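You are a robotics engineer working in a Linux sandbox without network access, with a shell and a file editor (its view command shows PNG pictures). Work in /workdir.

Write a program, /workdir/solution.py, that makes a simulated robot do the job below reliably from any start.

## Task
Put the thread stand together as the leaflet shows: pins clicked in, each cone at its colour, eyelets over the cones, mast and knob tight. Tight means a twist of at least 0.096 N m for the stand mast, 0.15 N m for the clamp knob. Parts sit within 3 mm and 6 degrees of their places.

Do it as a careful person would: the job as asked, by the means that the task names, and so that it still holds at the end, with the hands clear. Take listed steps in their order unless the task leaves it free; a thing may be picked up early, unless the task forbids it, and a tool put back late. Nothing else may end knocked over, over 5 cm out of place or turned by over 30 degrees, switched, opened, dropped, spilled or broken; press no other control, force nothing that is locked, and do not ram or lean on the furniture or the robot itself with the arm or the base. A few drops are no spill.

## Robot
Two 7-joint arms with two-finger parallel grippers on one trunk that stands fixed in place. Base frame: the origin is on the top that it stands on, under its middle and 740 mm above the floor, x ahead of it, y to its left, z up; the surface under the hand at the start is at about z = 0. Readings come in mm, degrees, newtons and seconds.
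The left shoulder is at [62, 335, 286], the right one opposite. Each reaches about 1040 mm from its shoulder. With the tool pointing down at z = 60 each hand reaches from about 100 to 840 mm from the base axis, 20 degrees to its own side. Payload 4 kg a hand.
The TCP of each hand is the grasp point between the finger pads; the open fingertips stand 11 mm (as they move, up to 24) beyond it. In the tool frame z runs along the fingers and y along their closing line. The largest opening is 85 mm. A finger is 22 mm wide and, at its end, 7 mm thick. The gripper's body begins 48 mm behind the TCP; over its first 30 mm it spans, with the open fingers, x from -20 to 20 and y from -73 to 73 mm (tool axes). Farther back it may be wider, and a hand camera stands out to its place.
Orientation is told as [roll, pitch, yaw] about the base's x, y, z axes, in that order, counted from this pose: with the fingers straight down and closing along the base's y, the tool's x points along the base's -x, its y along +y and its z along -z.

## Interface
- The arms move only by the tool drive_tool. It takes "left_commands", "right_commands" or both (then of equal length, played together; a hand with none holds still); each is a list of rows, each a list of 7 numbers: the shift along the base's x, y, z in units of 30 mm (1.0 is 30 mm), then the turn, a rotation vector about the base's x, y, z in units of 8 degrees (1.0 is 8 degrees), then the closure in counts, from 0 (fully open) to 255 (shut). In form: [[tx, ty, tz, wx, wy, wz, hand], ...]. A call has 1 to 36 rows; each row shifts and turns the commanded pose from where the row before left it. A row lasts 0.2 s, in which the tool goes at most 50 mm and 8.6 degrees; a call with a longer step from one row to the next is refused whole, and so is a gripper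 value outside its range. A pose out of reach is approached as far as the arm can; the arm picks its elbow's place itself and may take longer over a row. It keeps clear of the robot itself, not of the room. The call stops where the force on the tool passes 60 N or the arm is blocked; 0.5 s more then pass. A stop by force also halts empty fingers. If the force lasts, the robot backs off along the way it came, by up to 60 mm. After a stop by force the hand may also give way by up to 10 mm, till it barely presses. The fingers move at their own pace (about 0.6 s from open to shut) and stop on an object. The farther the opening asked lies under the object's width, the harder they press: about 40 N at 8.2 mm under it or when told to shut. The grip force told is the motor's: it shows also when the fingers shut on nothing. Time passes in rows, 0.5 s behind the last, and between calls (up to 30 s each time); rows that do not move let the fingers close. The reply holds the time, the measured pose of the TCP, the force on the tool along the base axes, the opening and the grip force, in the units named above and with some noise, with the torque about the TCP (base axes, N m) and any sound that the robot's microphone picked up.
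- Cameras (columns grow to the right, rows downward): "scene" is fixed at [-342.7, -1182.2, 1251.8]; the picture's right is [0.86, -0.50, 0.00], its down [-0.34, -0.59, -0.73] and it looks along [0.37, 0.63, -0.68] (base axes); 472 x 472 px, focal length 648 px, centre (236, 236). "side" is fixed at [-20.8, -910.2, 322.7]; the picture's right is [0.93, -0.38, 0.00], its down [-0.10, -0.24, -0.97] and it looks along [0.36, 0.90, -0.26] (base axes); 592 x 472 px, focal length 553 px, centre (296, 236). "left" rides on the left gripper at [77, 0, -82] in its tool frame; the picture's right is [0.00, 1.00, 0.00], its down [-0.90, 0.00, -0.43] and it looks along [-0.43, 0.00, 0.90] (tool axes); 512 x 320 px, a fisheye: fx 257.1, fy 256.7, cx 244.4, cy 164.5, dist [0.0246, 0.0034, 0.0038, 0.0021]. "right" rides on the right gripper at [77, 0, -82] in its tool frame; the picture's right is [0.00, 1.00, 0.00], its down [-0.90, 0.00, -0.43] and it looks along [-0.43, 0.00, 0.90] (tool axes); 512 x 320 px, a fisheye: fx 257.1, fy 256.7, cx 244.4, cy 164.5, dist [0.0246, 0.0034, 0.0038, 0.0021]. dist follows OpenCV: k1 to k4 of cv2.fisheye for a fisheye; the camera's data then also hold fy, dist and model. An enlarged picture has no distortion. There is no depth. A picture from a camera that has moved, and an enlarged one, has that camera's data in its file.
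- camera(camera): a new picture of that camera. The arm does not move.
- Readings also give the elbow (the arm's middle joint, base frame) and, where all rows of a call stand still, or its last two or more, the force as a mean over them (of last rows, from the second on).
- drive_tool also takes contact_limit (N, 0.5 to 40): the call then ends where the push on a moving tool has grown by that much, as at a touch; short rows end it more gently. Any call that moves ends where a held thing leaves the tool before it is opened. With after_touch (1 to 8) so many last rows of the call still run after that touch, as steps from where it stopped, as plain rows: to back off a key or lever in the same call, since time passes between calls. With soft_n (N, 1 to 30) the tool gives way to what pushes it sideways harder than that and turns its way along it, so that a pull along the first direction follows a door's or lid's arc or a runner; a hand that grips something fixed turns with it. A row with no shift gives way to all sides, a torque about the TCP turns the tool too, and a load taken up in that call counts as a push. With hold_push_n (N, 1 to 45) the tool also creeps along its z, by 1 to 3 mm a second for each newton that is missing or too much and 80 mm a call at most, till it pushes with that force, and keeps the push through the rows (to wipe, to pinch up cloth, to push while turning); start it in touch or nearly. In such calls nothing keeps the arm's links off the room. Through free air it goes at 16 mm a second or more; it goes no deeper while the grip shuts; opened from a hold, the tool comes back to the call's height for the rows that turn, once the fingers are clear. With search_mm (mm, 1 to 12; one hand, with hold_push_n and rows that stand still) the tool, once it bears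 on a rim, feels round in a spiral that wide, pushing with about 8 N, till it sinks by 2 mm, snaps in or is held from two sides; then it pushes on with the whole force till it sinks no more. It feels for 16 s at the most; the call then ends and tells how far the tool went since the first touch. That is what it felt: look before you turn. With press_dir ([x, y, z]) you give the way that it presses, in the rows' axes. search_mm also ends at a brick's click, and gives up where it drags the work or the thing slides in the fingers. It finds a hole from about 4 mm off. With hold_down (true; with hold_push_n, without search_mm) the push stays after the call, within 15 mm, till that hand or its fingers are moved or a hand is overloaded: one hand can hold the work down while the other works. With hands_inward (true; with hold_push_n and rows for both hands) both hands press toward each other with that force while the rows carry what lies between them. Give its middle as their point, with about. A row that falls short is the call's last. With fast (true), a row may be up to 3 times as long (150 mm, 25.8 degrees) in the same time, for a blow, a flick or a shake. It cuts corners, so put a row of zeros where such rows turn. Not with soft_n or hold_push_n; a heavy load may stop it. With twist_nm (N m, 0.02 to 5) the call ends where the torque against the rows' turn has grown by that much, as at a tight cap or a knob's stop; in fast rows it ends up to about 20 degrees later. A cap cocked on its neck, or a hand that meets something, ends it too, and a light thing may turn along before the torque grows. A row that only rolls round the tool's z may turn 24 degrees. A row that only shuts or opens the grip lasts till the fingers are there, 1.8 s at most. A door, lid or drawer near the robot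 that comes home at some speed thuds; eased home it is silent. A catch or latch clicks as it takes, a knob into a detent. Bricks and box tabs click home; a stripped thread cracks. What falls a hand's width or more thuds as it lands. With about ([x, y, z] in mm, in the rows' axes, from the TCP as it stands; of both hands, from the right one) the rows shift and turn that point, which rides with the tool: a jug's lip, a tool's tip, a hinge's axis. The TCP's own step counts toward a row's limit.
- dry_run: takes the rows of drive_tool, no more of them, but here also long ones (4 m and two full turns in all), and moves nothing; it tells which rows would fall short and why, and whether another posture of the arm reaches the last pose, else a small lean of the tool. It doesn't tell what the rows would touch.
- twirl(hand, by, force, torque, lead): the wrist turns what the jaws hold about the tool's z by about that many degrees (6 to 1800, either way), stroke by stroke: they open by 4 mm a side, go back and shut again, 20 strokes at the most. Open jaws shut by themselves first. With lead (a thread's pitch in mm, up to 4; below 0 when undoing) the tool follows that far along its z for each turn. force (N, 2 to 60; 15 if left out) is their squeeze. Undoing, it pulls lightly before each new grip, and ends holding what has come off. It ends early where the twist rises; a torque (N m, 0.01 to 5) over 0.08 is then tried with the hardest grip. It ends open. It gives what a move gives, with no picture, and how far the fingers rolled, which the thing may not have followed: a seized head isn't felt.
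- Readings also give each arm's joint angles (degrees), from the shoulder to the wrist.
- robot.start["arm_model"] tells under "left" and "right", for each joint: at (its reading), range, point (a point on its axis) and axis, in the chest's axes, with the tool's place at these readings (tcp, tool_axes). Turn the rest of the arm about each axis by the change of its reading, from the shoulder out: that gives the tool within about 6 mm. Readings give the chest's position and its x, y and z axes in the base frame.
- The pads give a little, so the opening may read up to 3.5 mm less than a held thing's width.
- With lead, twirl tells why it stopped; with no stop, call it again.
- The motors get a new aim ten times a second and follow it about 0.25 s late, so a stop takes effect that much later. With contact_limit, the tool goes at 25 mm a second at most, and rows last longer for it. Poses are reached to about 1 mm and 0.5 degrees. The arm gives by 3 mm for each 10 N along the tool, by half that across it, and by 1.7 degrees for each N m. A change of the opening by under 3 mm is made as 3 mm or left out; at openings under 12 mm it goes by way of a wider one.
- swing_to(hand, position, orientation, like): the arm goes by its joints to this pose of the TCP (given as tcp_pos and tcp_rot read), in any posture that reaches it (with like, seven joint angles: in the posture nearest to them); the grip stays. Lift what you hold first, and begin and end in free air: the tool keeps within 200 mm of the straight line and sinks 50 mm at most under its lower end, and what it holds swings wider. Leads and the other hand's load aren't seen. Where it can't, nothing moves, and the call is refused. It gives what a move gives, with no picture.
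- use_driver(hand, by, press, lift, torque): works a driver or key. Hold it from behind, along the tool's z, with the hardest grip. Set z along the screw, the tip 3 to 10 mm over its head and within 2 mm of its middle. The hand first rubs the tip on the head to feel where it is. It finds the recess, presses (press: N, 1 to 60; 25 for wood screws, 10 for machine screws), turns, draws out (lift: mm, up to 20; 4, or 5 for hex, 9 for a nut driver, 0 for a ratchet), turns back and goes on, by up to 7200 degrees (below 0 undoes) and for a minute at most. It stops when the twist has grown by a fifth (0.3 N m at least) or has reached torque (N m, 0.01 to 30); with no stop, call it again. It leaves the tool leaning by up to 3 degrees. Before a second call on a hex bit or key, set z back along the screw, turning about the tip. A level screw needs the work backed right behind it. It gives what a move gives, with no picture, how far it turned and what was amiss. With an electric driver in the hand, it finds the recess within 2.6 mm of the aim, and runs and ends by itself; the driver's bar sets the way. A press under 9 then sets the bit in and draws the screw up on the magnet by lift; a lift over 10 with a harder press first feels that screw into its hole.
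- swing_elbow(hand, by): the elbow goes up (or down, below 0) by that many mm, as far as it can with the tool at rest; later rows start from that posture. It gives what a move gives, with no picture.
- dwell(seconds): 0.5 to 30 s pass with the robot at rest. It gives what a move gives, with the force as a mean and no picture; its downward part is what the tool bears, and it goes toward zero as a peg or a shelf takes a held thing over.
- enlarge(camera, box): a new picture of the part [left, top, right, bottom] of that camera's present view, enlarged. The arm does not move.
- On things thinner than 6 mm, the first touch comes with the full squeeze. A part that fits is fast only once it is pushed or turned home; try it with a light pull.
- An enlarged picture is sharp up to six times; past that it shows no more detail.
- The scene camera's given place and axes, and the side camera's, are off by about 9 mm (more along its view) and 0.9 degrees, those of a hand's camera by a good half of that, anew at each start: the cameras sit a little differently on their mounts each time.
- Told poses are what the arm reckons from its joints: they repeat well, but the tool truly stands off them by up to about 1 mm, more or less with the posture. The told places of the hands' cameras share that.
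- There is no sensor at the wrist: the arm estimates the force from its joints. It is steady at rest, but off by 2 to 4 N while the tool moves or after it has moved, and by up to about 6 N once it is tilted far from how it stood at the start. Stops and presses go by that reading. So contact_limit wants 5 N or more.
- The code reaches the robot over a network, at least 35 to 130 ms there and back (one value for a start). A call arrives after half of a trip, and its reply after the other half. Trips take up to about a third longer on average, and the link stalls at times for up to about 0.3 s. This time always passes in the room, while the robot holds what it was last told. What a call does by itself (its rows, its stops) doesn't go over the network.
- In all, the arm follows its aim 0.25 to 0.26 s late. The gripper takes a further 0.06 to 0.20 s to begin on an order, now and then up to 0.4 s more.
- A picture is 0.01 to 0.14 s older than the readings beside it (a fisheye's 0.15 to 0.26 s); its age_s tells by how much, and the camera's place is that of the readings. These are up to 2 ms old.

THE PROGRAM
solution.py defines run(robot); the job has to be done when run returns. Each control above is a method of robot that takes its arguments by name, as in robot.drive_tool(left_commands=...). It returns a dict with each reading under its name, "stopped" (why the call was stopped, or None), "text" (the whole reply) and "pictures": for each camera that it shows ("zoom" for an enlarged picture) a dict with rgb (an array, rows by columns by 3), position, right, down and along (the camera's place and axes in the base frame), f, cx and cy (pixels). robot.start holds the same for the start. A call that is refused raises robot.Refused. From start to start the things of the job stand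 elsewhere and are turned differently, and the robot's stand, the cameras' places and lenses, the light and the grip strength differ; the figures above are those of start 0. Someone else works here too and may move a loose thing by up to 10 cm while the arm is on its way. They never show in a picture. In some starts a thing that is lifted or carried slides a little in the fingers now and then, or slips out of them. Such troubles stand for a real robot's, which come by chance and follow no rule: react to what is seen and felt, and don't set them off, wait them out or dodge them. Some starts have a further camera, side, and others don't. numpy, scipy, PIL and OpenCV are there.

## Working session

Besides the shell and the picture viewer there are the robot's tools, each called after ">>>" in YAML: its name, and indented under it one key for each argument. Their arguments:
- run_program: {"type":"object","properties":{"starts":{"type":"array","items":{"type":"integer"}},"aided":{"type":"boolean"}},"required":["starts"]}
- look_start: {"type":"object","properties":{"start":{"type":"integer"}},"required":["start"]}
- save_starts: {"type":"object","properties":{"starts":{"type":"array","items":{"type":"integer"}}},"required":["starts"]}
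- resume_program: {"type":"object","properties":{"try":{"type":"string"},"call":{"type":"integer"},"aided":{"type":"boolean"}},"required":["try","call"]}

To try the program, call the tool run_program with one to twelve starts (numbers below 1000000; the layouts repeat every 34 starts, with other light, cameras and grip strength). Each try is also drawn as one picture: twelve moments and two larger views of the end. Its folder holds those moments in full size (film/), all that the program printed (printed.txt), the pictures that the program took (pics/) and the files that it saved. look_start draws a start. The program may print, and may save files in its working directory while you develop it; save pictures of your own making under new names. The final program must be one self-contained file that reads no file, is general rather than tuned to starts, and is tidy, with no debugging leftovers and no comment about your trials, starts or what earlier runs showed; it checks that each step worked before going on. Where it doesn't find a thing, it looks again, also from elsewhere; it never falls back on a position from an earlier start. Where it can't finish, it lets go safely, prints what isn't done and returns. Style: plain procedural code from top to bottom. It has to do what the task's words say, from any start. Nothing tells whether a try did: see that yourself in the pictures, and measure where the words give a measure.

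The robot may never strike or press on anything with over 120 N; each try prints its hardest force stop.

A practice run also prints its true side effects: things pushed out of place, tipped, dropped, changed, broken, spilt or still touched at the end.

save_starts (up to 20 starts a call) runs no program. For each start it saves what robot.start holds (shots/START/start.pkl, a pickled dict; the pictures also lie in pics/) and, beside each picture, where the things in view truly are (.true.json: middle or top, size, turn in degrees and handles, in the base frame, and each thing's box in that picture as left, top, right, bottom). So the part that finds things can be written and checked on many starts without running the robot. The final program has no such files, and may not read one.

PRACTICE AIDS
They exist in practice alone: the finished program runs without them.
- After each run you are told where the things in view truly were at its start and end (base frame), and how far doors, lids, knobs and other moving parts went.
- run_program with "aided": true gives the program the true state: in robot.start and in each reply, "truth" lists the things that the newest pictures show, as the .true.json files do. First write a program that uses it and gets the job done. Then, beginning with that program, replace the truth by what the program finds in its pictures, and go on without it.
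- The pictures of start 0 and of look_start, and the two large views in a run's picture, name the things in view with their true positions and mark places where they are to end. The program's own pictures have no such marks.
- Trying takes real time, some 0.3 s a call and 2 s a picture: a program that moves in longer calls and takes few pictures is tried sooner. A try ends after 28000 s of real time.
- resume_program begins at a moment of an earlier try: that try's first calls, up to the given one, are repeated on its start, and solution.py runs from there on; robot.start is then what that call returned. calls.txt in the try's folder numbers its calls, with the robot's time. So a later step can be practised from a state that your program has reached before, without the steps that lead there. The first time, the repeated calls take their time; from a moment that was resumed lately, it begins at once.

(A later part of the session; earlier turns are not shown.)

```bash
cd /workdir && cat src/68_plan.py src/70_handle.py
```

```text
def grip_of(thing):
    return GRIPS[thing["kind"].split()[-1]]


def held_as(thing, tool):
    """A resting thing's pose in the tool's frame. A pin's ends are alike: the one nearer the hand counts as its top."""
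    grip = relative(tool, thing["pose"])
    return joined(grip, (100.0 * UP, turn([180, 0, 0]))) if thing["kind"] == "pin" and grip[1][2, 2] > 0.0 else grip


def level_pitch(grip):
    """The pitch of the tool at which what it holds stands upright."""
    return heading([-grip[1][2, 2], grip[1][0, 2]])


def holding_pose(target, grip):
    """The tool's pose that brings a thing, held at the grip's pose in the tool's frame, to the target."""
    axes = target[1] @ grip[1].T
    return target[0] - axes @ grip[0], axes


def grasp_pose(point, depth, width, yaw, pitch):
    """The tool's pose that pinches a point with the fingertips some depth under it. Leaning, it uses their low corner."""
    axes, lean = tool_axes(yaw, pitch), math.radians(abs(pitch))
    inward = min(11.0, depth / max(2.0 * math.sin(lean), 1e-6))
    contact = [-np.sign(pitch) * (11.0 - inward), 0.0, fingertip(width) - (depth - inward * math.sin(lean)) / math.cos(lean)]
    return point - axes @ contact, axes


def pick_options(job, thing, pitch):
    """Ways to take a thing, in groups that hold it alike, each with the floor under the fingers.

    A way is the tool's pose in the grip, lifted, and on the approach."""
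    grip, shape, pose = grip_of(thing), SHAPES[thing["kind"]], pose_of(job, thing)
    standing, bearing = pose[1][2, 2] > 0.8, heading(pose[1][:, 2 if "round" in shape else 1])
    yaw_groups = [np.arange(0.0, 360.0, 15.0)] if "round" in shape and abs(pose[1][2, 2]) > 0.99 else [[bearing], [bearing + 180.0]]
    groups = []
    for contact, yaws in itertools.product([grip["contact"]] if standing else grip["lying"], yaw_groups):
        point = out_of(pose, np.array([0.0, grip["aside"], contact]))
        floor = floor_under(job, point)
        depth = min(grip["depth"], point[2] - floor - 1.5) if standing else min(14.0, point[2] - floor - 0.5)
        grasps = [grasp_pose(point, depth, grip["width"], yaw, pitch) for yaw in yaws]
        if depth > 2.0 and gap_to_blocks(hand_blocks(grip["open"]), into(grasps[0], out_of(pose, shape["solid"]))) > 2.0:
            groups.append((floor, [[grasp, shifted(grasp, LIFT * UP), *(shifted(grasp, 32.0 * UP - back * grasp[1][:, 2]) for back in (0, 35, 70))]
                                   for grasp in grasps]))
    return groups


def shortfall(thing, grip, seat):
    """How far above its seat a thing must be let go, so that the pin through it does not meet the hand."""
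    pin = SHAPES["pin"]["solid"] + [0, 0, 5.0 - seat[2]] if grip_of(thing)["entry"] == PIN_TOP else np.zeros((0, 3))
    return next(short for short in np.arange(0.0, 200.0) if gap_to_blocks(hand_blocks(85.0), out_of(grip, pin - short * UP)) > 3.0)


def seat_options(job, thing, grip, seat):
    """Ways to seat a held thing: for each the tool's pose as it lets go, as the thing enters, and above the whole stand."""
    target, entry = joined(job["base"]["pose"], upright(*seat)), grip_of(thing)["entry"]
    above = max(entry, *(part["pose"][0][2] + SHAPES[part["kind"]]["blocks"][:, 5].max() for part in seated(job) + [job["base"]]))
    rises = (shortfall(thing, grip, seat), entry - seat[2] + HOVER, above - seat[2] + 35.0)
    yaws = np.arange(0.0, 360.0, 15.0) if "round" in SHAPES[thing["kind"]] else [0.0]
    poses = [holding_pose((target[0], turn([0, 0, yaw]) @ target[1]), grip) for yaw in yaws]
    return [[shifted(pose, rise * UP) for rise in rises] for pose in poses]


def table_options(job, hand, thing, grip, pitch):
    """Ways to put a held thing down on a free spot of the table: for each the tool's pose there and above."""
    taken, options = cKDTree(obstacles(job, [thing])[:, :2]), []
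    for radius in (340.0, 420.0, 500.0, 580.0, 660.0):
        spots = np.array([from_polar(job, hand, bearing, radius, WRIST)[0] for bearing in range(-64, 65, 4)])
        room = np.min([taken.query(spots[:, :2])[0], *(level - spots @ normal - 40.0 for normal, level in job["edges"])], axis=0)
        for yaw in np.arange(0.0, 360.0, 30.0) if room.max() > 55.0 else ():
            axes = tool_axes(yaw, pitch)
            solid = out_of(grip, SHAPES[thing["kind"]]["solid"]) @ axes.T
            place = spots[room.argmax()] - np.r_[solid[:, :2].mean(axis=0), solid[:, 2].min()]
            if taken.query((solid + place)[::3, :2])[0].min() > 25.0:
                options.append([(place, axes), (place + LIFT * UP, axes)])
    return options


def lean_cost(pitch):
    return 5.0 * (abs(pitch) > 3.0) + 0.4 * abs(pitch) + (pitch / 12.0) ** 2 + 0.15 * max(0.0, -pitch)


def plan_place(job, hand, thing, grip, seat, limit=np.inf):
    """The best way (or None) to bring a held thing to its seat or, with no seat, to the table, and the strain of that.

    On the table it is to stand as nearly upright as the hand can turn it, but a rod that was lying is laid down again."""
    level, rod, opening = level_pitch(grip), thing["kind"] in RODS, grip_of(thing)["open"] - 4.0
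    if seat is not None:
        cost = lean_cost(level) + (0.0 if abs(level) < grip_of(thing)["lean"] + 4.0 else 60.0 if rod and abs(level) < 72.0 else np.inf)
        points = obstacles(job, [thing, job["base"]] + seated(job, seat))
        poses, more = easiest(job, hand, seat_options(job, thing, grip, seat) if cost < limit else [], opening, points, BASE_TOP, limit - cost)
        return poses, cost + more if poses else np.inf
    wanted, best = level - 90.0 * np.sign(level) if rod and abs(level) > 20.0 else level, (None, limit)
    for pitch in np.unique(np.clip(wanted * np.linspace(0.0, 1.0, 7), -45.0, 55.0))[::-1 if wanted > 0 else 1]:
        cost = lean_cost(pitch) + 3.0 * abs(wanted - pitch) + 100.0 * (abs(wanted - pitch) > 25.0)
        if cost < best[1]:
            poses, more = easiest(job, hand, table_options(job, hand, thing, grip, pitch), opening, obstacles(job, [thing]), 0.0, best[1] - cost)
            best = (poses, cost + more) if poses else best
    return best


def plan(job, thing, seat):
    """The least strain with which a thing is taken and placed, and the hand and the two ways for that."""
    best = (np.inf, None, None, None)
    if seat is not None and thing["kind"] not in RODS and thing["pose"][1][2, 2] < 0.97:
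        return best
    points = {0.0: obstacles(job, [thing]), BASE_TOP: obstacles(job, [thing, job["base"]])}
    for pitch in sorted(np.arange(-70.0, 71.0, 5.0), key=lean_cost):
        cost = lean_cost(pitch)
        for (floor, group), hand in itertools.product(pick_options(job, thing, pitch) if cost < best[0] else [], HANDS):
            picking, more = easiest(job, hand, group, grip_of(thing)["open"], points[floor], floor, best[0] - cost)
            placing, last = plan_place(job, hand, thing, held_as(thing, picking[0]), seat, best[0] - cost - more) if picking else (None, 0.0)
            if placing:
                best = (cost + more + last, hand, picking, placing)
    return best


PIN_TOP, HOVER, LIFT = 105.0, 3.5, 95.0
RODS = ("pin", "mast")
GRIPS = {kind: dict(zip(("contact", "depth", "aside", "lying", "width", "open", "lean", "entry", "ring", "dip"), values)) for kind, values in {
    "pin": (82.0, 18.5, 0.0, (16.0, 30.0, 44.0, 56.0, 70.0, 84.0), 8.0, 28.0, 15.0, BASE_TOP, 4.5, 8.0),
    "pad": (6.5, 5.0, 0.0, (4.5,), 43.0, 74.0, 40.0, PIN_TOP, 3.0, 6.5),
    "insert": (12.0, 6.0, 0.0, (10.0,), 34.0, 54.0, 40.0, PIN_TOP, 3.0, 8.0),
    "cone": (58.0, 6.0, 0.0, (42.0, 56.0), 46.8, 68.0, 40.0, PIN_TOP, None, 8.0),
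    "mast": (180.0, 22.4, 0.0, (70.0, 110.0, 145.0, 180.0), 16.0, 36.0, 0.0, 34.0, 3.0, 7.0),
    "bar": (6.0, 4.5, -24.3, (5.0,), 14.0, 36.0, 30.0, 242.0, 2.1, 8.0),
    "knob": (10.0, 6.5, 0.0, (8.0,), 25.6, 48.0, 0.0, 242.0, 2.1, 5.0)}.items()}


def close_on(job, hand, thing):
    """Shut the fingers. Tells whether they have met a thing of the right width; if not, they open again."""
    grip = grip_of(thing)
    reply = set_opening(job, hand, 0.0)
    if abs(reply[hand + "_opening"] - grip["width"]) < 3.0 + 0.12 * grip["width"] and reply[hand + "_gripper_force"] > SLACK_GRIP:
        return True
    set_opening(job, hand, grip["open"])
    return False


def ease_grip(job, hand):
    """A firm grip squashes a pad's hole. Ease it, while the pad still lies, till it is only just held."""
    for count in range(4):
        if count:
            set_opening(job, hand, 0.0)
        reply = set_opening(job, hand, PAD_OPENING)
        if abs(reply[hand + "_opening"] - PAD_OPENING - 0.5) < 1.0 and reply[hand + "_gripper_force"] > 1.0:
            return


def pick(job, hand, thing, poses):
    """Take a thing, with a look at it from afar and one from close by, and lift it clear."""
    was, least = thing["pose"], 0.45 if thing["pose"][1][2, 2] > 0.999 else 0.3
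    job["closure"][hand] = closure_for(grip_of(thing)["open"])
    travel(job, hand, poses[-1])
    for width, rises in ((4.0 if thing["on"] == "rack" else 9.0, (32.0, 12.0)), (2.5, (12.0, 0.0))):
        look_at(job, hand, thing, width, least)
        grasp = joined(thing["pose"], relative(was, poses[0]))
        touched = lead(job, hand, [shifted(grasp, rise * UP) for rise in rises], step=5.0, still=REST, contact_limit=8.0)
        if touched and tool_pose(job, hand)[0][2] > grasp[0][2] + 2.0:
            break
        settle(job, hand, shifted(grasp, rises[-1] * UP + touched * UP))
    place, axes = held_as(thing, tool_pose(job, hand))
    if tool_pose(job, hand)[0][2] > grasp[0][2] + 2.5 or not close_on(job, hand, thing):
        thing["on"] = None
        job["shunned"][hand].append(grasp)
        nudge(job, hand, 60.0 * UP, step=15.0)
        raise Mishap(f"the fingers did not get round the {thing['kind']}")
    if thing["kind"] == "pad":
        ease_grip(job, hand)
    thing.update(on=hand, pose=(place * [1, 0, 1], axes), finds=[])
    nudge(job, hand, 32.0 * UP, step=6.0)
    lead(job, hand, [shifted(grasp, LIFT * UP)], step=20.0, still=2)
    measure_grip(job, hand)


def put_down(job, hand):
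    """Set the held thing down on a free spot of the table, where it has to be sought afresh."""
    thing = held_by(job, hand)
    for _ in range(2):
        poses, _ = plan_place(job, hand, thing, thing["pose"], None)
        if poses is None:
            raise Mishap(f"there is no place to put the {thing['kind']} down")
        make_room(job, hand, poses)
        travel(job, hand, poses[-1])
        measure_grip(job, hand)
    lead(job, hand, [shifted(poses[0], -2.0 * UP)], step=4.0, still=1, contact_limit=6.0)
    thing.update({"pose": pose_of(job, thing), "on": None, "at tip": False})
    set_opening(job, hand, grip_of(thing)["open"])
    lead(job, hand, [poses[-1]], step=10.0)


def step_aside(job, hand, thing, over, centre):
    """A shift from the pose over a point, away from the camera's side, after which nothing in the hand hides that point."""
    shape, toward = SHAPES[thing["kind"]], unit(over[1][:, 0] * [1, 1, 0])
    extent, points = (shape["solid"] @ joined(over, thing["pose"])[1].T @ toward).max(), centre + ring(8.0, 0.0)
    for distance in np.arange(11.0, 60.0, 5.0):
        tool = shifted(over, 6.0 * UP - (extent + distance) * toward)
        eye, held = hand_camera(job, hand, tool)["place"], joined(tool, thing["pose"])
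        hidden = hidden_by_fingers({"tool": tool, "opening": job["now"][hand + "_opening"]}, points, eye).any()
        if not hidden and not ("round" in shape and hidden_by_part(shape["profile"], into(held, points), into(held, eye), 1.0).any()):
            break
    return tool[0] - over[0]


def bring_over(job, hand, thing, seat):
    """Carry the held thing to its seat, and measure the seat and the grip. Gives the thing's pose as it meets the entry."""
    grip = grip_of(thing)
    poses, _ = plan_place(job, hand, thing, thing["pose"], seat)
    planned = relative(job["base"]["pose"], joined(poses[-1], thing["pose"]))
    make_room(job, hand, poses)
    travel(job, hand, poses[-1])
    look_at(job, hand, job["base"], 9.0, 0.4)
    measure_grip(job, hand)
    entry = joined(job["base"]["pose"], (np.r_[seat[:2], grip["entry"]], planned[1]))
    high = holding_pose(joined(job["base"]["pose"], planned), thing["pose"])
    if not grip["ring"] or (thing["kind"] in RODS and level_pitch(thing["pose"]) < -32.0):
        lead(job, hand, [high], step=15.0)
        return entry
    over = holding_pose(shifted(entry, HOVER * UP), thing["pose"])
    beside = step_aside(job, hand, thing, over, entry[0])
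    lead(job, hand, [shifted(high, beside), shifted(over, beside)], step=20.0, still=REST)
    found = find_ring(job, hand, entry[0], grip["ring"], 4.0)
    entry = entry if found is None else (found, entry[1])
    lead(job, hand, [holding_pose(shifted(entry, (HOVER + 6.0) * UP), thing["pose"])], step=15.0)
    return entry


def thread_on(job, hand, thing, entry):
    """Lower the held thing till it has entered. Where it meets a rim, try gently a little to the side.

    A leaning hand's camera judges distance poorly, so the tries then spread farther along its view."""
    closing, spread = unit(holding_pose(entry, thing["pose"])[1][:, 1] * [1, 1, 0]), 1.0 + abs(level_pitch(thing["pose"])) / 14.0
    tries = sorted(((1.6 * i + 0.8 * j, 1.4 * j) for i in range(-6, 7) for j in range(-2, 3)), key=lambda aside: math.hypot(aside[0] / spread, aside[1]))
    for along, across in tries[:19]:
        start = holding_pose(shifted(entry, along * np.cross(closing, UP) + across * closing + HOVER * UP), thing["pose"])
        lead(job, hand, [start], step=10.0, still=2)
        settle(job, hand, start, thing["pose"][0])
        nudge(job, hand, -(HOVER + grip_of(thing)["dip"]) * UP, step=1.0, still=2, contact_limit=5.0)
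        sunk = entry[0][2] - pose_of(job, thing)[0][2]
        if sunk > 3.0:
            return
        nudge(job, hand, (sunk + HOVER) * UP)
    raise Mishap(f"the {thing['kind']} does not go on")


def thread_pad(job, hand, pad, entry):
    """Put a pad over its pin's tip in one quick move and look whether it went on, or came loose there.

    A miss shifts it in the fingers. The next try then aims a little to the side, if need be with a new grip."""
    was, misses = pad["pose"], pad.get("misses", 0)
    aside = holding_pose(entry, was)[1] @ PAD_AIMS[misses % len(PAD_AIMS)]
    start = holding_pose(shifted(entry, np.r_[aside[:2], 1.5]), was)
    lead(job, hand, [shifted(start, 0.5 * UP)], step=5.0, still=2)
    settle(job, hand, start, was[0], 0.2)
    pad["at tip"] = True
    reply = drive(job, hand, [shifted(aimed_pose(job, hand), -(1.5 + grip_of(pad)["dip"]) * UP)], still=2)
    share = measure_grip(job, hand)
    place, axes = pose_of(job, pad)
    if (entry[0][2] - place[2] > 2.5 and axes[2, 2] > 0.94) if share > 0.55 else reply[hand + "_gripper_force"] < SLACK_GRIP:
        pad["pose"] = was
        return
    pad["misses"] = misses + 1
    lead(job, hand, [shifted(start, 10.0 * UP)], step=2.0, still=REST)
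    if measure_grip(job, hand) < 0.9 or misses % 2 or pose_of(job, pad)[1][2, 2] < 0.995:
        job["shunned"][hand].append(start)
        put_down(job, hand)
    raise Mishap("the pad missed its pin")


def let_go(job, hand, thing, seat):
    """Open the fingers round a seated thing and draw them up clear of it."""
    thing.update(on="stand", pose=upright(*seat))
    nudge(job, hand, max(0.0, tool_pose(job, hand)[0][2] - aimed_pose(job, hand)[0][2]) * UP, contact_limit=40.0)
    set_opening(job, hand, grip_of(thing)["open"] - 4.0)
    top = max(grip_of(thing)["entry"], seat[2] + SHAPES[thing["kind"]]["blocks"][:, 5].max())
    nudge(job, hand, (top + 60.0 - aimed_pose(job, hand)[0][2]) * UP, step=15.0, still=REST)


def reach_in(job, hands, options, opening, without):
    """Bring the handiest of some empty hands to a pose at the stand, after a look at the base.

    Each option lists that pose and the approach to it. Gives the hand and the option's poses as corrected."""
    choices = [(*easiest(job, hand, options, opening, obstacles(job, without, None if len(hands) > 1 else other(hand)), BASE_TOP), hand) for hand in hands]
    poses, _, hand = min(choices, key=lambda entry: entry[1])
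    if poses is None:
        raise Mishap("no hand gets to its place at the stand")
    if len(hands) > 1:
        ease_arm(job, hand)
        make_room(job, hand, poses)
    job["closure"][hand], was = closure_for(opening), job["base"]["pose"]
    travel(job, hand, poses[-1])
    look_at(job, hand, job["base"], 6.0, 0.3)
    poses = [joined(job["base"]["pose"], relative(was, pose)) for pose in poses]
    if lead(job, hand, poses[::-1], step=5.0, still=2, contact_limit=8.0):
        job["shunned"][hand].append(poses[0])
        raise Mishap(f"the {hand} hand met something at the stand")
    settle(job, hand, poses[0])
    return hand, poses


PAD_OPENING = 53.0
PAD_AIMS = [(0.0, 0.0, 0.0), (0.0, 0.0, 0.0), (0.0, 0.8, 0.0), (0.0, -0.8, 0.0), (0.8, 0.0, 0.0), (-0.8, 0.0, 0.0)]
```

```bash
cd /workdir && cat src/80_steps.py; cat dev/harness4.py
```

```text
def part_at(job, kind, seat):
    return next((thing for thing in seated(job, seat) if thing["kind"] == kind), None)


def take_part(job, kind, seat):
    """Get a part of a kind into a hand so that it can go to its seat, if need be by way of a better spot on the table.

    Gives that part, or the one that turns out to be at the seat already."""
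    for _ in range(4):
        if job["base"]["on"] is None:
            find_again(job, job["base"])
        parts = [thing for thing in job["things"] if thing["kind"] == kind and thing["on"] != "stand"]
        for thing in parts:
            if thing["on"] in HANDS and plan_place(job, thing["on"], thing, thing["pose"], seat)[0]:
                return thing
            if thing["on"] in HANDS:
                put_down(job, thing["on"])
            if thing["on"] is None and (thing["pose"] is not None or all(part["on"] is None for part in parts)):
                find_again(job, thing, seat)
        if part_at(job, kind, seat):
            return part_at(job, kind, seat)
        for goal in (seat, None):
            plans = [(*plan(job, thing, goal), thing) for thing in parts if thing["on"]]
            _, hand, picking, placing, thing = min(plans, key=lambda entry: entry[0], default=[None] * 5)
            if hand:
                break
        else:
            for thing in parts:
                thing["on"] = thing["on"] if thing["on"] == "rack" else None
            raise Mishap(f"no hand can take the {kind}")
        ease_arm(job, hand)
        make_room(job, hand, picking + placing)
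        pick(job, hand, thing, picking)
        if goal is None:
            put_down(job, hand)
    raise Mishap(f"the {kind} cannot be brought to its seat")


def fetch(job, kind, seat):
    """Start a part of a kind into its seat. Gives the hand that still holds it (None if it was there before) and the part."""
    thing = part_at(job, kind, seat) or take_part(job, kind, seat)
    if thing["on"] == "stand":
        return None, thing
    hand = thing["on"]
    entry = bring_over(job, hand, thing, seat)
    job["heard"] = ""
    (thread_pad if kind == "pad" else thread_on)(job, hand, thing, entry)
    return hand, thing


def push_home(job, hand, lowest):
    """Press down in short pushes till a click is heard, the push is hard, or the tool is at its lowest. Tells of the click."""
    for _ in range(24):
        if "snap" in job["heard"] or job["now"][hand + "_force"][2] > 50.0 or tool_pose(job, hand)[0][2] < lowest:
            break
        nudge(job, hand, -3.0 * UP, step=1.0, contact_limit=30.0)
    if "snap" in job["heard"]:
        nudge(job, hand, -1.5 * UP, step=1.0, contact_limit=30.0)
    return "snap" in job["heard"]


def point_at_pin(job, seat, rise):
    """Bring shut fingertips over the pin at a seat. Gives the hand, its pose there and its pose higher up."""
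    top = out_of(job["base"]["pose"], np.r_[seat[:2], PIN_TOP + fingertip(0.0)])
    options = [[(top + height * UP, tool_axes(yaw)) for height in (rise, 80.0)] for yaw in np.arange(0.0, 360.0, 15.0)]
    return reach_in(job, empty_hands(job), options, 0.0, seated(job, seat))


def click_pin(job, seat):
    """Push a pin in as it is held; if it does not click so, press on its top with the shut fingertips."""
    hand, pin = fetch(job, "pin", seat)
    if hand:
        pin["fast"] = push_home(job, hand, 55.0)
        let_go(job, hand, pin, seat)
    if pin.get("fast"):
        return
    hand, poses = point_at_pin(job, seat, 9.0)
    job["heard"] = ""
    clicked = push_home(job, hand, poses[0][0][2] - 14.0)
    above_home = tool_pose(job, hand)[0][2] - poses[0][0][2] + 9.0
    lead(job, hand, [poses[-1]], step=15.0)
    pin["fast"] = clicked or abs(above_home) < 1.5
    if not pin["fast"] and above_home < 0.0:
        pin.update(pose=pose_of(job, pin), on=None)
    if not pin["fast"]:
        raise Mishap("the pin does not click in")


def tap_pad(job, seat):
    """A pad that was lost at its pin may be perched on the tip. A light tap levels it, and it slides down."""
    for pad in job["things"]:
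        if pad["on"] is None and pad.pop("at tip", False):
            hand, poses = point_at_pin(job, seat, 28.0)
            nudge(job, hand, -27.0 * UP, step=2.0, still=2, contact_limit=5.0)
            lead(job, hand, [poses[-1]], step=15.0)


def stack_part(job, kind, seat):
    """Lower a pad, an insert or a cone along its pin, which may lean a little, and see that it has come to its seat."""
    tap_pad(job, seat)
    hand, thing = fetch(job, kind, seat)
    if not hand:
        return
    foot = out_of(job["base"]["pose"], seat + shortfall(thing, thing["pose"], seat) * UP)
    share = np.interp(foot[2], [0.0, PIN_TOP], [0.7, 0.0])
    way = (foot - out_of(aimed_pose(job, hand), thing["pose"][0])) * [share, share, 1.0]
    thing.update(on="stand", pose=upright(*seat))
    with contextlib.suppress(Mishap):
        nudge(job, hand, way, step=5.0, still=1, contact_limit=6.0)
        let_go(job, hand, thing, seat)
    confirm(job, hand, thing)


def hold_screw(job, kind, seat):
    """Have a screwed part on its thread and a hand squarely round it, taking it anew if need be. Gives the hand and the part."""
    hand, thing = fetch(job, kind, seat)
    grip, resting = grip_of(thing), seat + SCREWS[kind]["thread"] * UP
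    if hand:
        nudge(job, hand, -6.0 * UP, step=1.0, contact_limit=6.0)
        slid = thing["pose"][0][2] - (grip["contact"] - grip["depth"] + fingertip(grip["width"]))
        if abs(level_pitch(thing["pose"])) < 2.0 and abs(slid) < 4.0:
            thing.update(on="stand", pose=upright(*resting))
            return hand, thing
        let_go(job, hand, thing, resting)
    if not thing.get("fast"):
        thing["pose"] = upright(*resting)
    hand, _ = reach_in(job, HANDS, [way[:2] for way in pick_options(job, thing, 0.0)[0][1]], grip["open"], seated(job, seat))
    if not close_on(job, hand, thing):
        thing.update(pose=pose_of(job, thing), on=None)
        raise Mishap(f"the {kind} is not on its thread")
    return hand, thing


def twirl(job, hand, thing, by):
    screw = SCREWS[thing["kind"]]
    reply = call(job, "twirl", hand=hand, by=by, force=20, torque=screw["torque"] * (1.0 if by > 0 else 2.0), lead=math.copysign(screw["lead"], by))
    job["aim"][hand], job["closure"][hand] = None, closure_for(reply[hand + "_opening"])
    thing["turned"] = thing.get("turned", 0.0) + math.copysign(reply["fingers rolled"], by)
    return reply["stopped"] or ""


def screw_tight(job, hand, thing):
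    """Turn a part till the twist has risen to its torque, and try again if that comes before the end of its thread."""
    screw, early = SCREWS[thing["kind"]], 0
    for _ in range(8):
        stopped = twirl(job, hand, thing, 900)
        early += "torque" in stopped
        if "torque" in stopped and (thing["turned"] > 330.0 * screw["thread"] / screw["lead"] or early == 3):
            thing["fast"] = True
            return
        if stopped and "torque" not in stopped:
            break
    raise Mishap(f"the {thing['kind']} does not get tight")


def screw_mast(job, seat):
    hand, mast = hold_screw(job, "mast", seat)
    screw_tight(job, hand, mast)
    let_go(job, hand, mast, seat)


def measure_bar(job, hand, bar):
    """How far the guide bar is turned from its place over the cones, in degrees."""
    look_at(job, hand, job["base"], 6.0, 0.3)
    askew = heading(confirm(job, hand, bar)[1][:, 0])
    bar["pose"] = upright(*bar["pose"][0], askew)
    return askew


def lay_bar(job, seat):
    hand, bar = fetch(job, "bar", seat)
    if hand:
        nudge(job, hand, (out_of(job["base"]["pose"], seat)[2] - 1.0 - pose_of(job, bar)[0][2]) * UP, step=2.0, contact_limit=6.0)
        let_go(job, hand, bar, seat)
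        measure_bar(job, hand, bar)


def fork_options(bar):
    """Ways to straddle an end of the guide bar with the fingers: for each the tool's pose at the bar and drawn back."""
    options = []
    for end, pitch in itertools.product((-1, 1), (-50.0, -45.0, -55.0, -40.0, -60.0)):
        axes = bar[1] @ tool_axes(90.0 + 90.0 * end, pitch)
        pose = (out_of(bar, np.array([80.0 * end, -41.9, -7.0])) - axes @ [11.0, 0.0, fingertip(FORK)], axes)
        options.append([pose, shifted(pose, 45.0 * UP - 20.0 * axes[:, 2])])
    return options


def clamp_bar(job, seat):
    """Tighten the knob while the other hand keeps the guide bar from turning with it, and see that the bar is square."""
    hand, knob = hold_screw(job, "knob", seat)
    bar, helper = part_at(job, "bar", seat), other(hand)
    job["shunned"][hand].append(tool_pose(job, hand))
    _, poses = reach_in(job, [helper], fork_options(pose_of(job, bar)), FORK + 24.0, seated(job, seat))
    set_opening(job, helper, FORK)
    if knob.get("fast"):
        twirl(job, hand, knob, -90)
    was, bar["pose"] = pose_of(job, bar), upright(*bar["pose"][0], bar.get("allowance", 0.0))
    poses = [joined(pose_of(job, bar), relative(was, pose)) for pose in poses]
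    lead(job, helper, poses[:1], step=2.0, still=2, contact_limit=8.0)
    screw_tight(job, hand, knob)
    set_opening(job, helper, FORK + 24.0)
    lead(job, helper, poses[1:], step=10.0)
    let_go(job, hand, knob, seat)
    make_room(job, hand, [tool_pose(job, hand)])
    askew = measure_bar(job, hand, bar)
    bar["allowance"] = float(np.clip(bar.get("allowance", 0.0) - askew, -4.0, 4.0))
    bar["tries"] = bar.get("tries", 0) + 1
    if abs(askew) > 0.7 + 0.4 * bar["tries"]:
        raise Mishap(f"the guide bar is {askew:.1f} degrees askew")


def steps(job):
    """The leaflet's steps in their order: what each is called, what does it and with which arguments."""
    marks = list(zip(job["colours"], SEATS))
    return ([(f"the pin at the {colour} mark", click_pin, [np.array([x, 0, 5.0])]) for colour, x in marks]
            + [(f"the {kind} at the {colour} mark", stack_part, [kind, np.array([x, 0, z])])
               for kind, z in (("pad", BASE_TOP), ("insert", 29.0)) for colour, x in marks]
            + [(f"the {colour} cone", stack_part, [colour + " cone", np.array([x, 0, 29.0])]) for colour, x in marks]
            + [(f"the {name}", action, [np.array([0, 56.0, z])])
               for name, action, z in (("mast", screw_mast, BASE_TOP), ("guide bar", lay_bar, 220.0), ("knob", clamp_bar, 230.0))])


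def new_job(robot):
    start = robot.start
    kinds = ["base", "leaflet", "rack", "bar", *(colour + " cone" for colour in COLOURS), *["pad"] * 4, *["insert"] * 4, "knob", *["pin"] * 4, "mast"]
    things = [{"kind": kind, "on": None, "pose": None} for kind in kinds]
    job = {"robot": robot, "now": start, "things": things, "base": things[0], "edges": [], "walls": [], "heard": "", "overviews": 0,
           "aim": {hand: None for hand in HANDS}, "closure": {hand: 0.0 for hand in HANDS}, "shunned": {hand: [] for hand in HANDS},
           "mount": {hand: np.zeros(6) for hand in HANDS}, "shoulder": {}, "mirror": {}, "lens": {}}
    for hand in HANDS:
        points = start["arm_model"][hand]["point"]
        job["shoulder"][hand] = np.array([*points[0][:2], points[1][2]]) + start["chest position"]
        job["mirror"][hand] = np.where(np.arange(7) % 2, 1.0, -np.sign(start["arm_model"][hand]["axis"][0][2]))
        take_picture(job, hand)
    return job


def loosen_grips(job):
    """Open fingers that carry nothing but are still shut, so that they take nothing along."""
    for hand in HANDS:
        if not held_by(job, hand) and (job["now"][hand + "_gripper_force"] > 1.0 or job["now"][hand + "_opening"] < 20.0):
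            set_opening(job, hand, min(85.0, job["now"][hand + "_opening"] + 20.0))


def attempt(job, name, action, arguments, tries=8):
    """Do a step, and go on from where it stands when something goes wrong. Tells whether it is done."""
    job["shunned"] = {hand: [] for hand in HANDS}
    for _ in range(tries):
        try:
            loosen_grips(job)
            action(job, *arguments)
            return True
        except Mishap as mishap:
            print(f"{name}: {mishap}")
    return False


def park(job, hand):
    """Put down whatever is still held and take the hand well clear."""
    if held_by(job, hand):
        put_down(job, hand)
    home = from_polar(job, hand, 0.0, 290.0, 780.0)
    make_room(job, hand, [home])
    travel(job, hand, home)


def run(robot):
    job = new_job(robot)
    raise_hands(job)
    if not any(attempt(job, "the first look", survey, [variant], 1) for variant in range(3)):
        print("not done: any of it, for the parts were not found")
        return
    work = steps(job)
    while work and attempt(job, *work[0]):
        work.pop(0)
    for hand in HANDS:
        attempt(job, "clearing the hands", park, [hand], 3)
    if work:
        print("not done:", ", ".join(name for name, _, _ in work))


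FORK = 12.8
SCREWS = {"mast": {"thread": 4.6, "lead": 1.25, "torque": 0.15}, "knob": {"thread": 5.3, "lead": 1.0, "torque": 0.23}}


import sys,pickle,time,traceback
A=np.array; np.set_printoptions(suppress=True,precision=1,linewidth=200)
_run=run; J={}; N=[0]; CALLS=[0]; MISH=[]; _print=print
def print(*a):
    s=' '.join(str(x) for x in a); MISH.append(s); log('PRINT',s)
def log(*a): _print(f"[{CALLS[0]} {J['job']['now']['t'] if J else 0:.0f}]",*a,file=LOG)
def st(job,h):
    r=job['now']; return f"{h[0]} {A(r[h+'_tcp_pos'])} {A(r[h+'_tcp_rot'])} F{A(r[h+'_force'])} op {r[h+'_opening']}/{r[h+'_gripper_force']} q{[int(x) for x in r[h+'_joint angles']]}"
_call=call
def call(job,control,**k):
    J['job']=job; r=_call(job,control,**k); CALLS[0]+=1
    extra=[l for l in r['text'].split('\n') if l.startswith(('heard','stopped','the ','fingers','strokes')) or 'reach' in l or 'short' in l]
    h=k.get('hand') or ('left' if 'left_commands' in k else 'right')
    if control not in('camera','enlarge') and (extra or 'contact_limit' in k or control!='drive_tool'): log('  ',control[:5],st(job,h),[e[:95] for e in extra])
    if r.get('truth'): J['truth']=r['truth']
    return r
def dump(job,pic,shape,pose,tag,screens=()):
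    cam=camera_of(pic,job['mount'][pic['hand']]); e=visible_edges(pic,cam,shape,pose,screens); im=pic['rgb'].copy()
    for u,v in project(cam,out_of(pose,e[:,:3])): cv2.circle(im,(int(round(u*8)),int(round(v*8))),7,(0,255,0),-1,cv2.LINE_AA,3)
    cv2.imwrite(f'o{CALLS[0]:03d}_{tag}.jpg',im[...,::-1],[1,80])
def kind_of(shape): return next((k for k,s in SHAPES.items() if s is shape),'ring').split()[-1]
def slim(p): return {k:v for k,v in p.items() if k!='slopes'}
def tilt(p): return math.degrees(math.acos(np.clip(p[1][2,2],-1,1)))
_fit=fit_on_table
def fit_on_table(job,pictures,shape,pose,width,screens=()):
    p2,s=_fit(job,pictures,shape,pose,width,screens)
    if len(pictures)==1 and not J.get('quiet'):
        log('fit',kind_of(shape),p2[0],f'{heading(p2[1][:,0]):.1f} d',p2[0]-pose[0],f'share {s:.2f}'); dump(job,pictures[0],shape,p2,kind_of(shape),screens)
    return p2,s
_free=fit_freely
def fit_freely(job,pictures,shape,pose,width,screens=()):
    q=J.get('quiet'); J['quiet']=True; p2,s=_free(job,pictures,shape,pose,width,screens); J['quiet']=q
    if not q:
        log('free',kind_of(shape),p2[0],f'{heading(p2[1][:,0]):.1f} tilt {tilt(p2):.1f} d',p2[0]-pose[0],f'share {s:.2f}'); dump(job,pictures[0],shape,p2,'free',screens)
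        pickle.dump(dict(P=[slim(p) for p in pictures],mount=job['mount'],kind=next(k for k,v in SHAPES.items() if v is shape),pose=pose,screens=screens),open(f'free{CALLS[0]:03d}.pkl','wb'))
    return p2,s
_spot=spot
def spot(job,view,kind,taken,fallen=False):
    J['quiet']=True; t0=time.process_time(); p,s=_spot(job,view,kind,taken,fallen); J['quiet']=False
    log('SPOTF' if fallen else 'spot',kind,None if p is None else (p[0],round(heading(p[1][:,0])),round(tilt(p))),f'{s:.2f} cpu {time.process_time()-t0:.0f}')
    if fallen and p is not None and len(view['pictures'])<4: dump(job,view['pictures'][0],SHAPES[kind],p,'spot')
    return p,s
_view=table_view
def table_view(job,pictures,low,high,known=None):
    pickle.dump(dict(P=[slim(p) for p in pictures],mount=job['mount'],low=low,high=high,known=known,things=job['things'],shoulder=job['shoulder'],edges=job['edges']),open(f'view{CALLS[0]:03d}.pkl','wb')); return _view(job,pictures,low,high,known)
_mount=fit_mount
def fit_mount(job,hand,pictures,base):
    J['quiet']=True; r=_mount(job,hand,pictures,base); J['quiet']=False; log('mount',hand,len(pictures),job['mount'][hand],r[0][0],f'{r[1]:.2f}'); return r
TN={'pad':'felt pad','insert':'cone insert','bar':'guide bar','cone':'thread cone','pin':'spool pin','mast':'mast','knob':'knob'}
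_held=fit_held
def fit_held(job,pic,kind,grip):
    g,s=_held(job,pic,kind,grip); P=joined(pic['tool'],g); dump(job,pic,SHAPES[kind],P,'held')
    pickle.dump(dict(pic=slim(pic),mount=job['mount'],kind=kind,grip=grip),open(f'held{CALLS[0]:03d}.pkl','wb'))
    c=out_of(P,A([0,-25.75,5]) if kind=='bar' else A([0,0,SHAPES[kind]['blocks'][0,5]/2])); tr=''
    T=[t for t in J.get('truth',[]) if TN[kind.split()[-1]] in t['name']]
    if T:
        t=min(T,key=lambda t:np.linalg.norm(t['centre']-c)); tr=f"true off {(t['centre']-c)@pic['tool'][1]} tilt {t['tilt']}"
    log('held',kind,g[0],'d',g[0]-grip[0],f'tilt {tilt(P):.1f} share {s:.2f}',tr); return g,s
def stilt(tool,g): return math.degrees(math.asin((tool[1]@g[1])[:,2]@unit(np.cross(tool[1][:,1],UP))))
_hpad=fit_held_pad
def fit_held_pad(job,pic,grip):
    g,s=_hpad(job,pic,grip); P=joined(pic['tool'],g); dump(job,pic,SHAPES['pad'],(P[0],P[1]*[1,(pic['opening']+.3)/58,1]),'held')
    pickle.dump(dict(pic=slim(pic),mount=job['mount'],kind='pad',grip=grip),open(f'held{CALLS[0]:03d}.pkl','wb'))
    c=out_of(P,4.5*UP); tr=''; T=[t for t in J.get('truth',[]) if 'felt' in t['name']]; J['share']=s
    if T:
        t=min(T,key=lambda t:np.linalg.norm(t['centre']-c)); tr=f"true off {(t['centre']-c)@pic['tool'][1]} tilt {t['tilt']}"
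    log('held pad',g[0],'d',g[0]-grip[0],f"tilt {stilt(pic['tool'],g):.1f} share {s:.2f} op {pic['opening']}",tr); return g,s
_pick=pick
def pick(job,hand,thing,poses):
    log('PICK',thing['kind'],hand,thing['pose'][0],'yaw,pitch',A(tool_angles(poses[0][1])[:2])); _pick(job,hand,thing,poses); log('  picked',st(job,hand))
_plan=plan
def plan(job,thing,seat):
    t0=time.process_time(); r=_plan(job,thing,seat); log('plan',thing['kind'],'table' if seat is None else 'seat',f'{r[0]:.1f}',r[1],f'cpu {time.process_time()-t0:.0f}'); return r
_bring=bring_over
def bring_over(job,hand,thing,seat):
    r=_bring(job,hand,thing,seat); log('  over',r[0]); return r
_put=put_down
def put_down(job,hand):
    log('PUT DOWN',hand); _put(job,hand)
_again=find_again
def find_again(job,thing,seat=None):
    log('FIND AGAIN',thing['kind']); _again(job,thing,seat); log('  found',thing['on'],thing['pose'][0],round(tilt(thing['pose'])))
_bar=measure_bar
def measure_bar(job,hand,bar):
    a=_bar(job,hand,bar); T={t['name']:t for t in J.get('truth',[])}
    log('BAR askew',round(a,2),[(n,t.get('turn'),t.get('tilt')) for n,t in T.items() if 'guide' in n or 'base' in n]); return a
_attempt=attempt
def attempt(job,name,action,arguments,tries=8):
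    log('=====',name); pickle.dump(dict({k:v for k,v in job.items() if k!='robot'},now={k:v for k,v in job['now'].items() if k not in('pictures','truth')},step=name),open(f'job{CALLS[0]:03d}.pkl','wb')); return _attempt(job,name,action,arguments,tries)
def run(robot):
    global LOG
    LOG=open('log.txt','w',buffering=1); t0=time.time()
    try: (dev_run if 'dev_run' in globals() else _run)(robot)
    except Exception: log(traceback.format_exc()); MISH.append(traceback.format_exc()[-300:])
    _print('; '.join(MISH)[:500],f'real {time.time()-t0:.0f}')
_tp=thread_pad
def thread_pad(job,hand,pad,entry):
    m=pad.get('misses',0); y=pad['pose'][0][1]
    try: _tp(job,hand,pad,entry); log('PADTRY',hand,m,f"y {y:.1f} ok share {J['share']:.2f}",st(job,hand)[:60])
    except Mishap as e: log('PADTRY',hand,m,f'y {y:.1f} MISS',e); raise
_ease=ease_grip
def ease_grip(job,hand):
    c=CALLS[0]; _ease(job,hand); log('  ease',CALLS[0]-c,job['now'][hand+'_opening'],job['now'][hand+'_gripper_force'])
```

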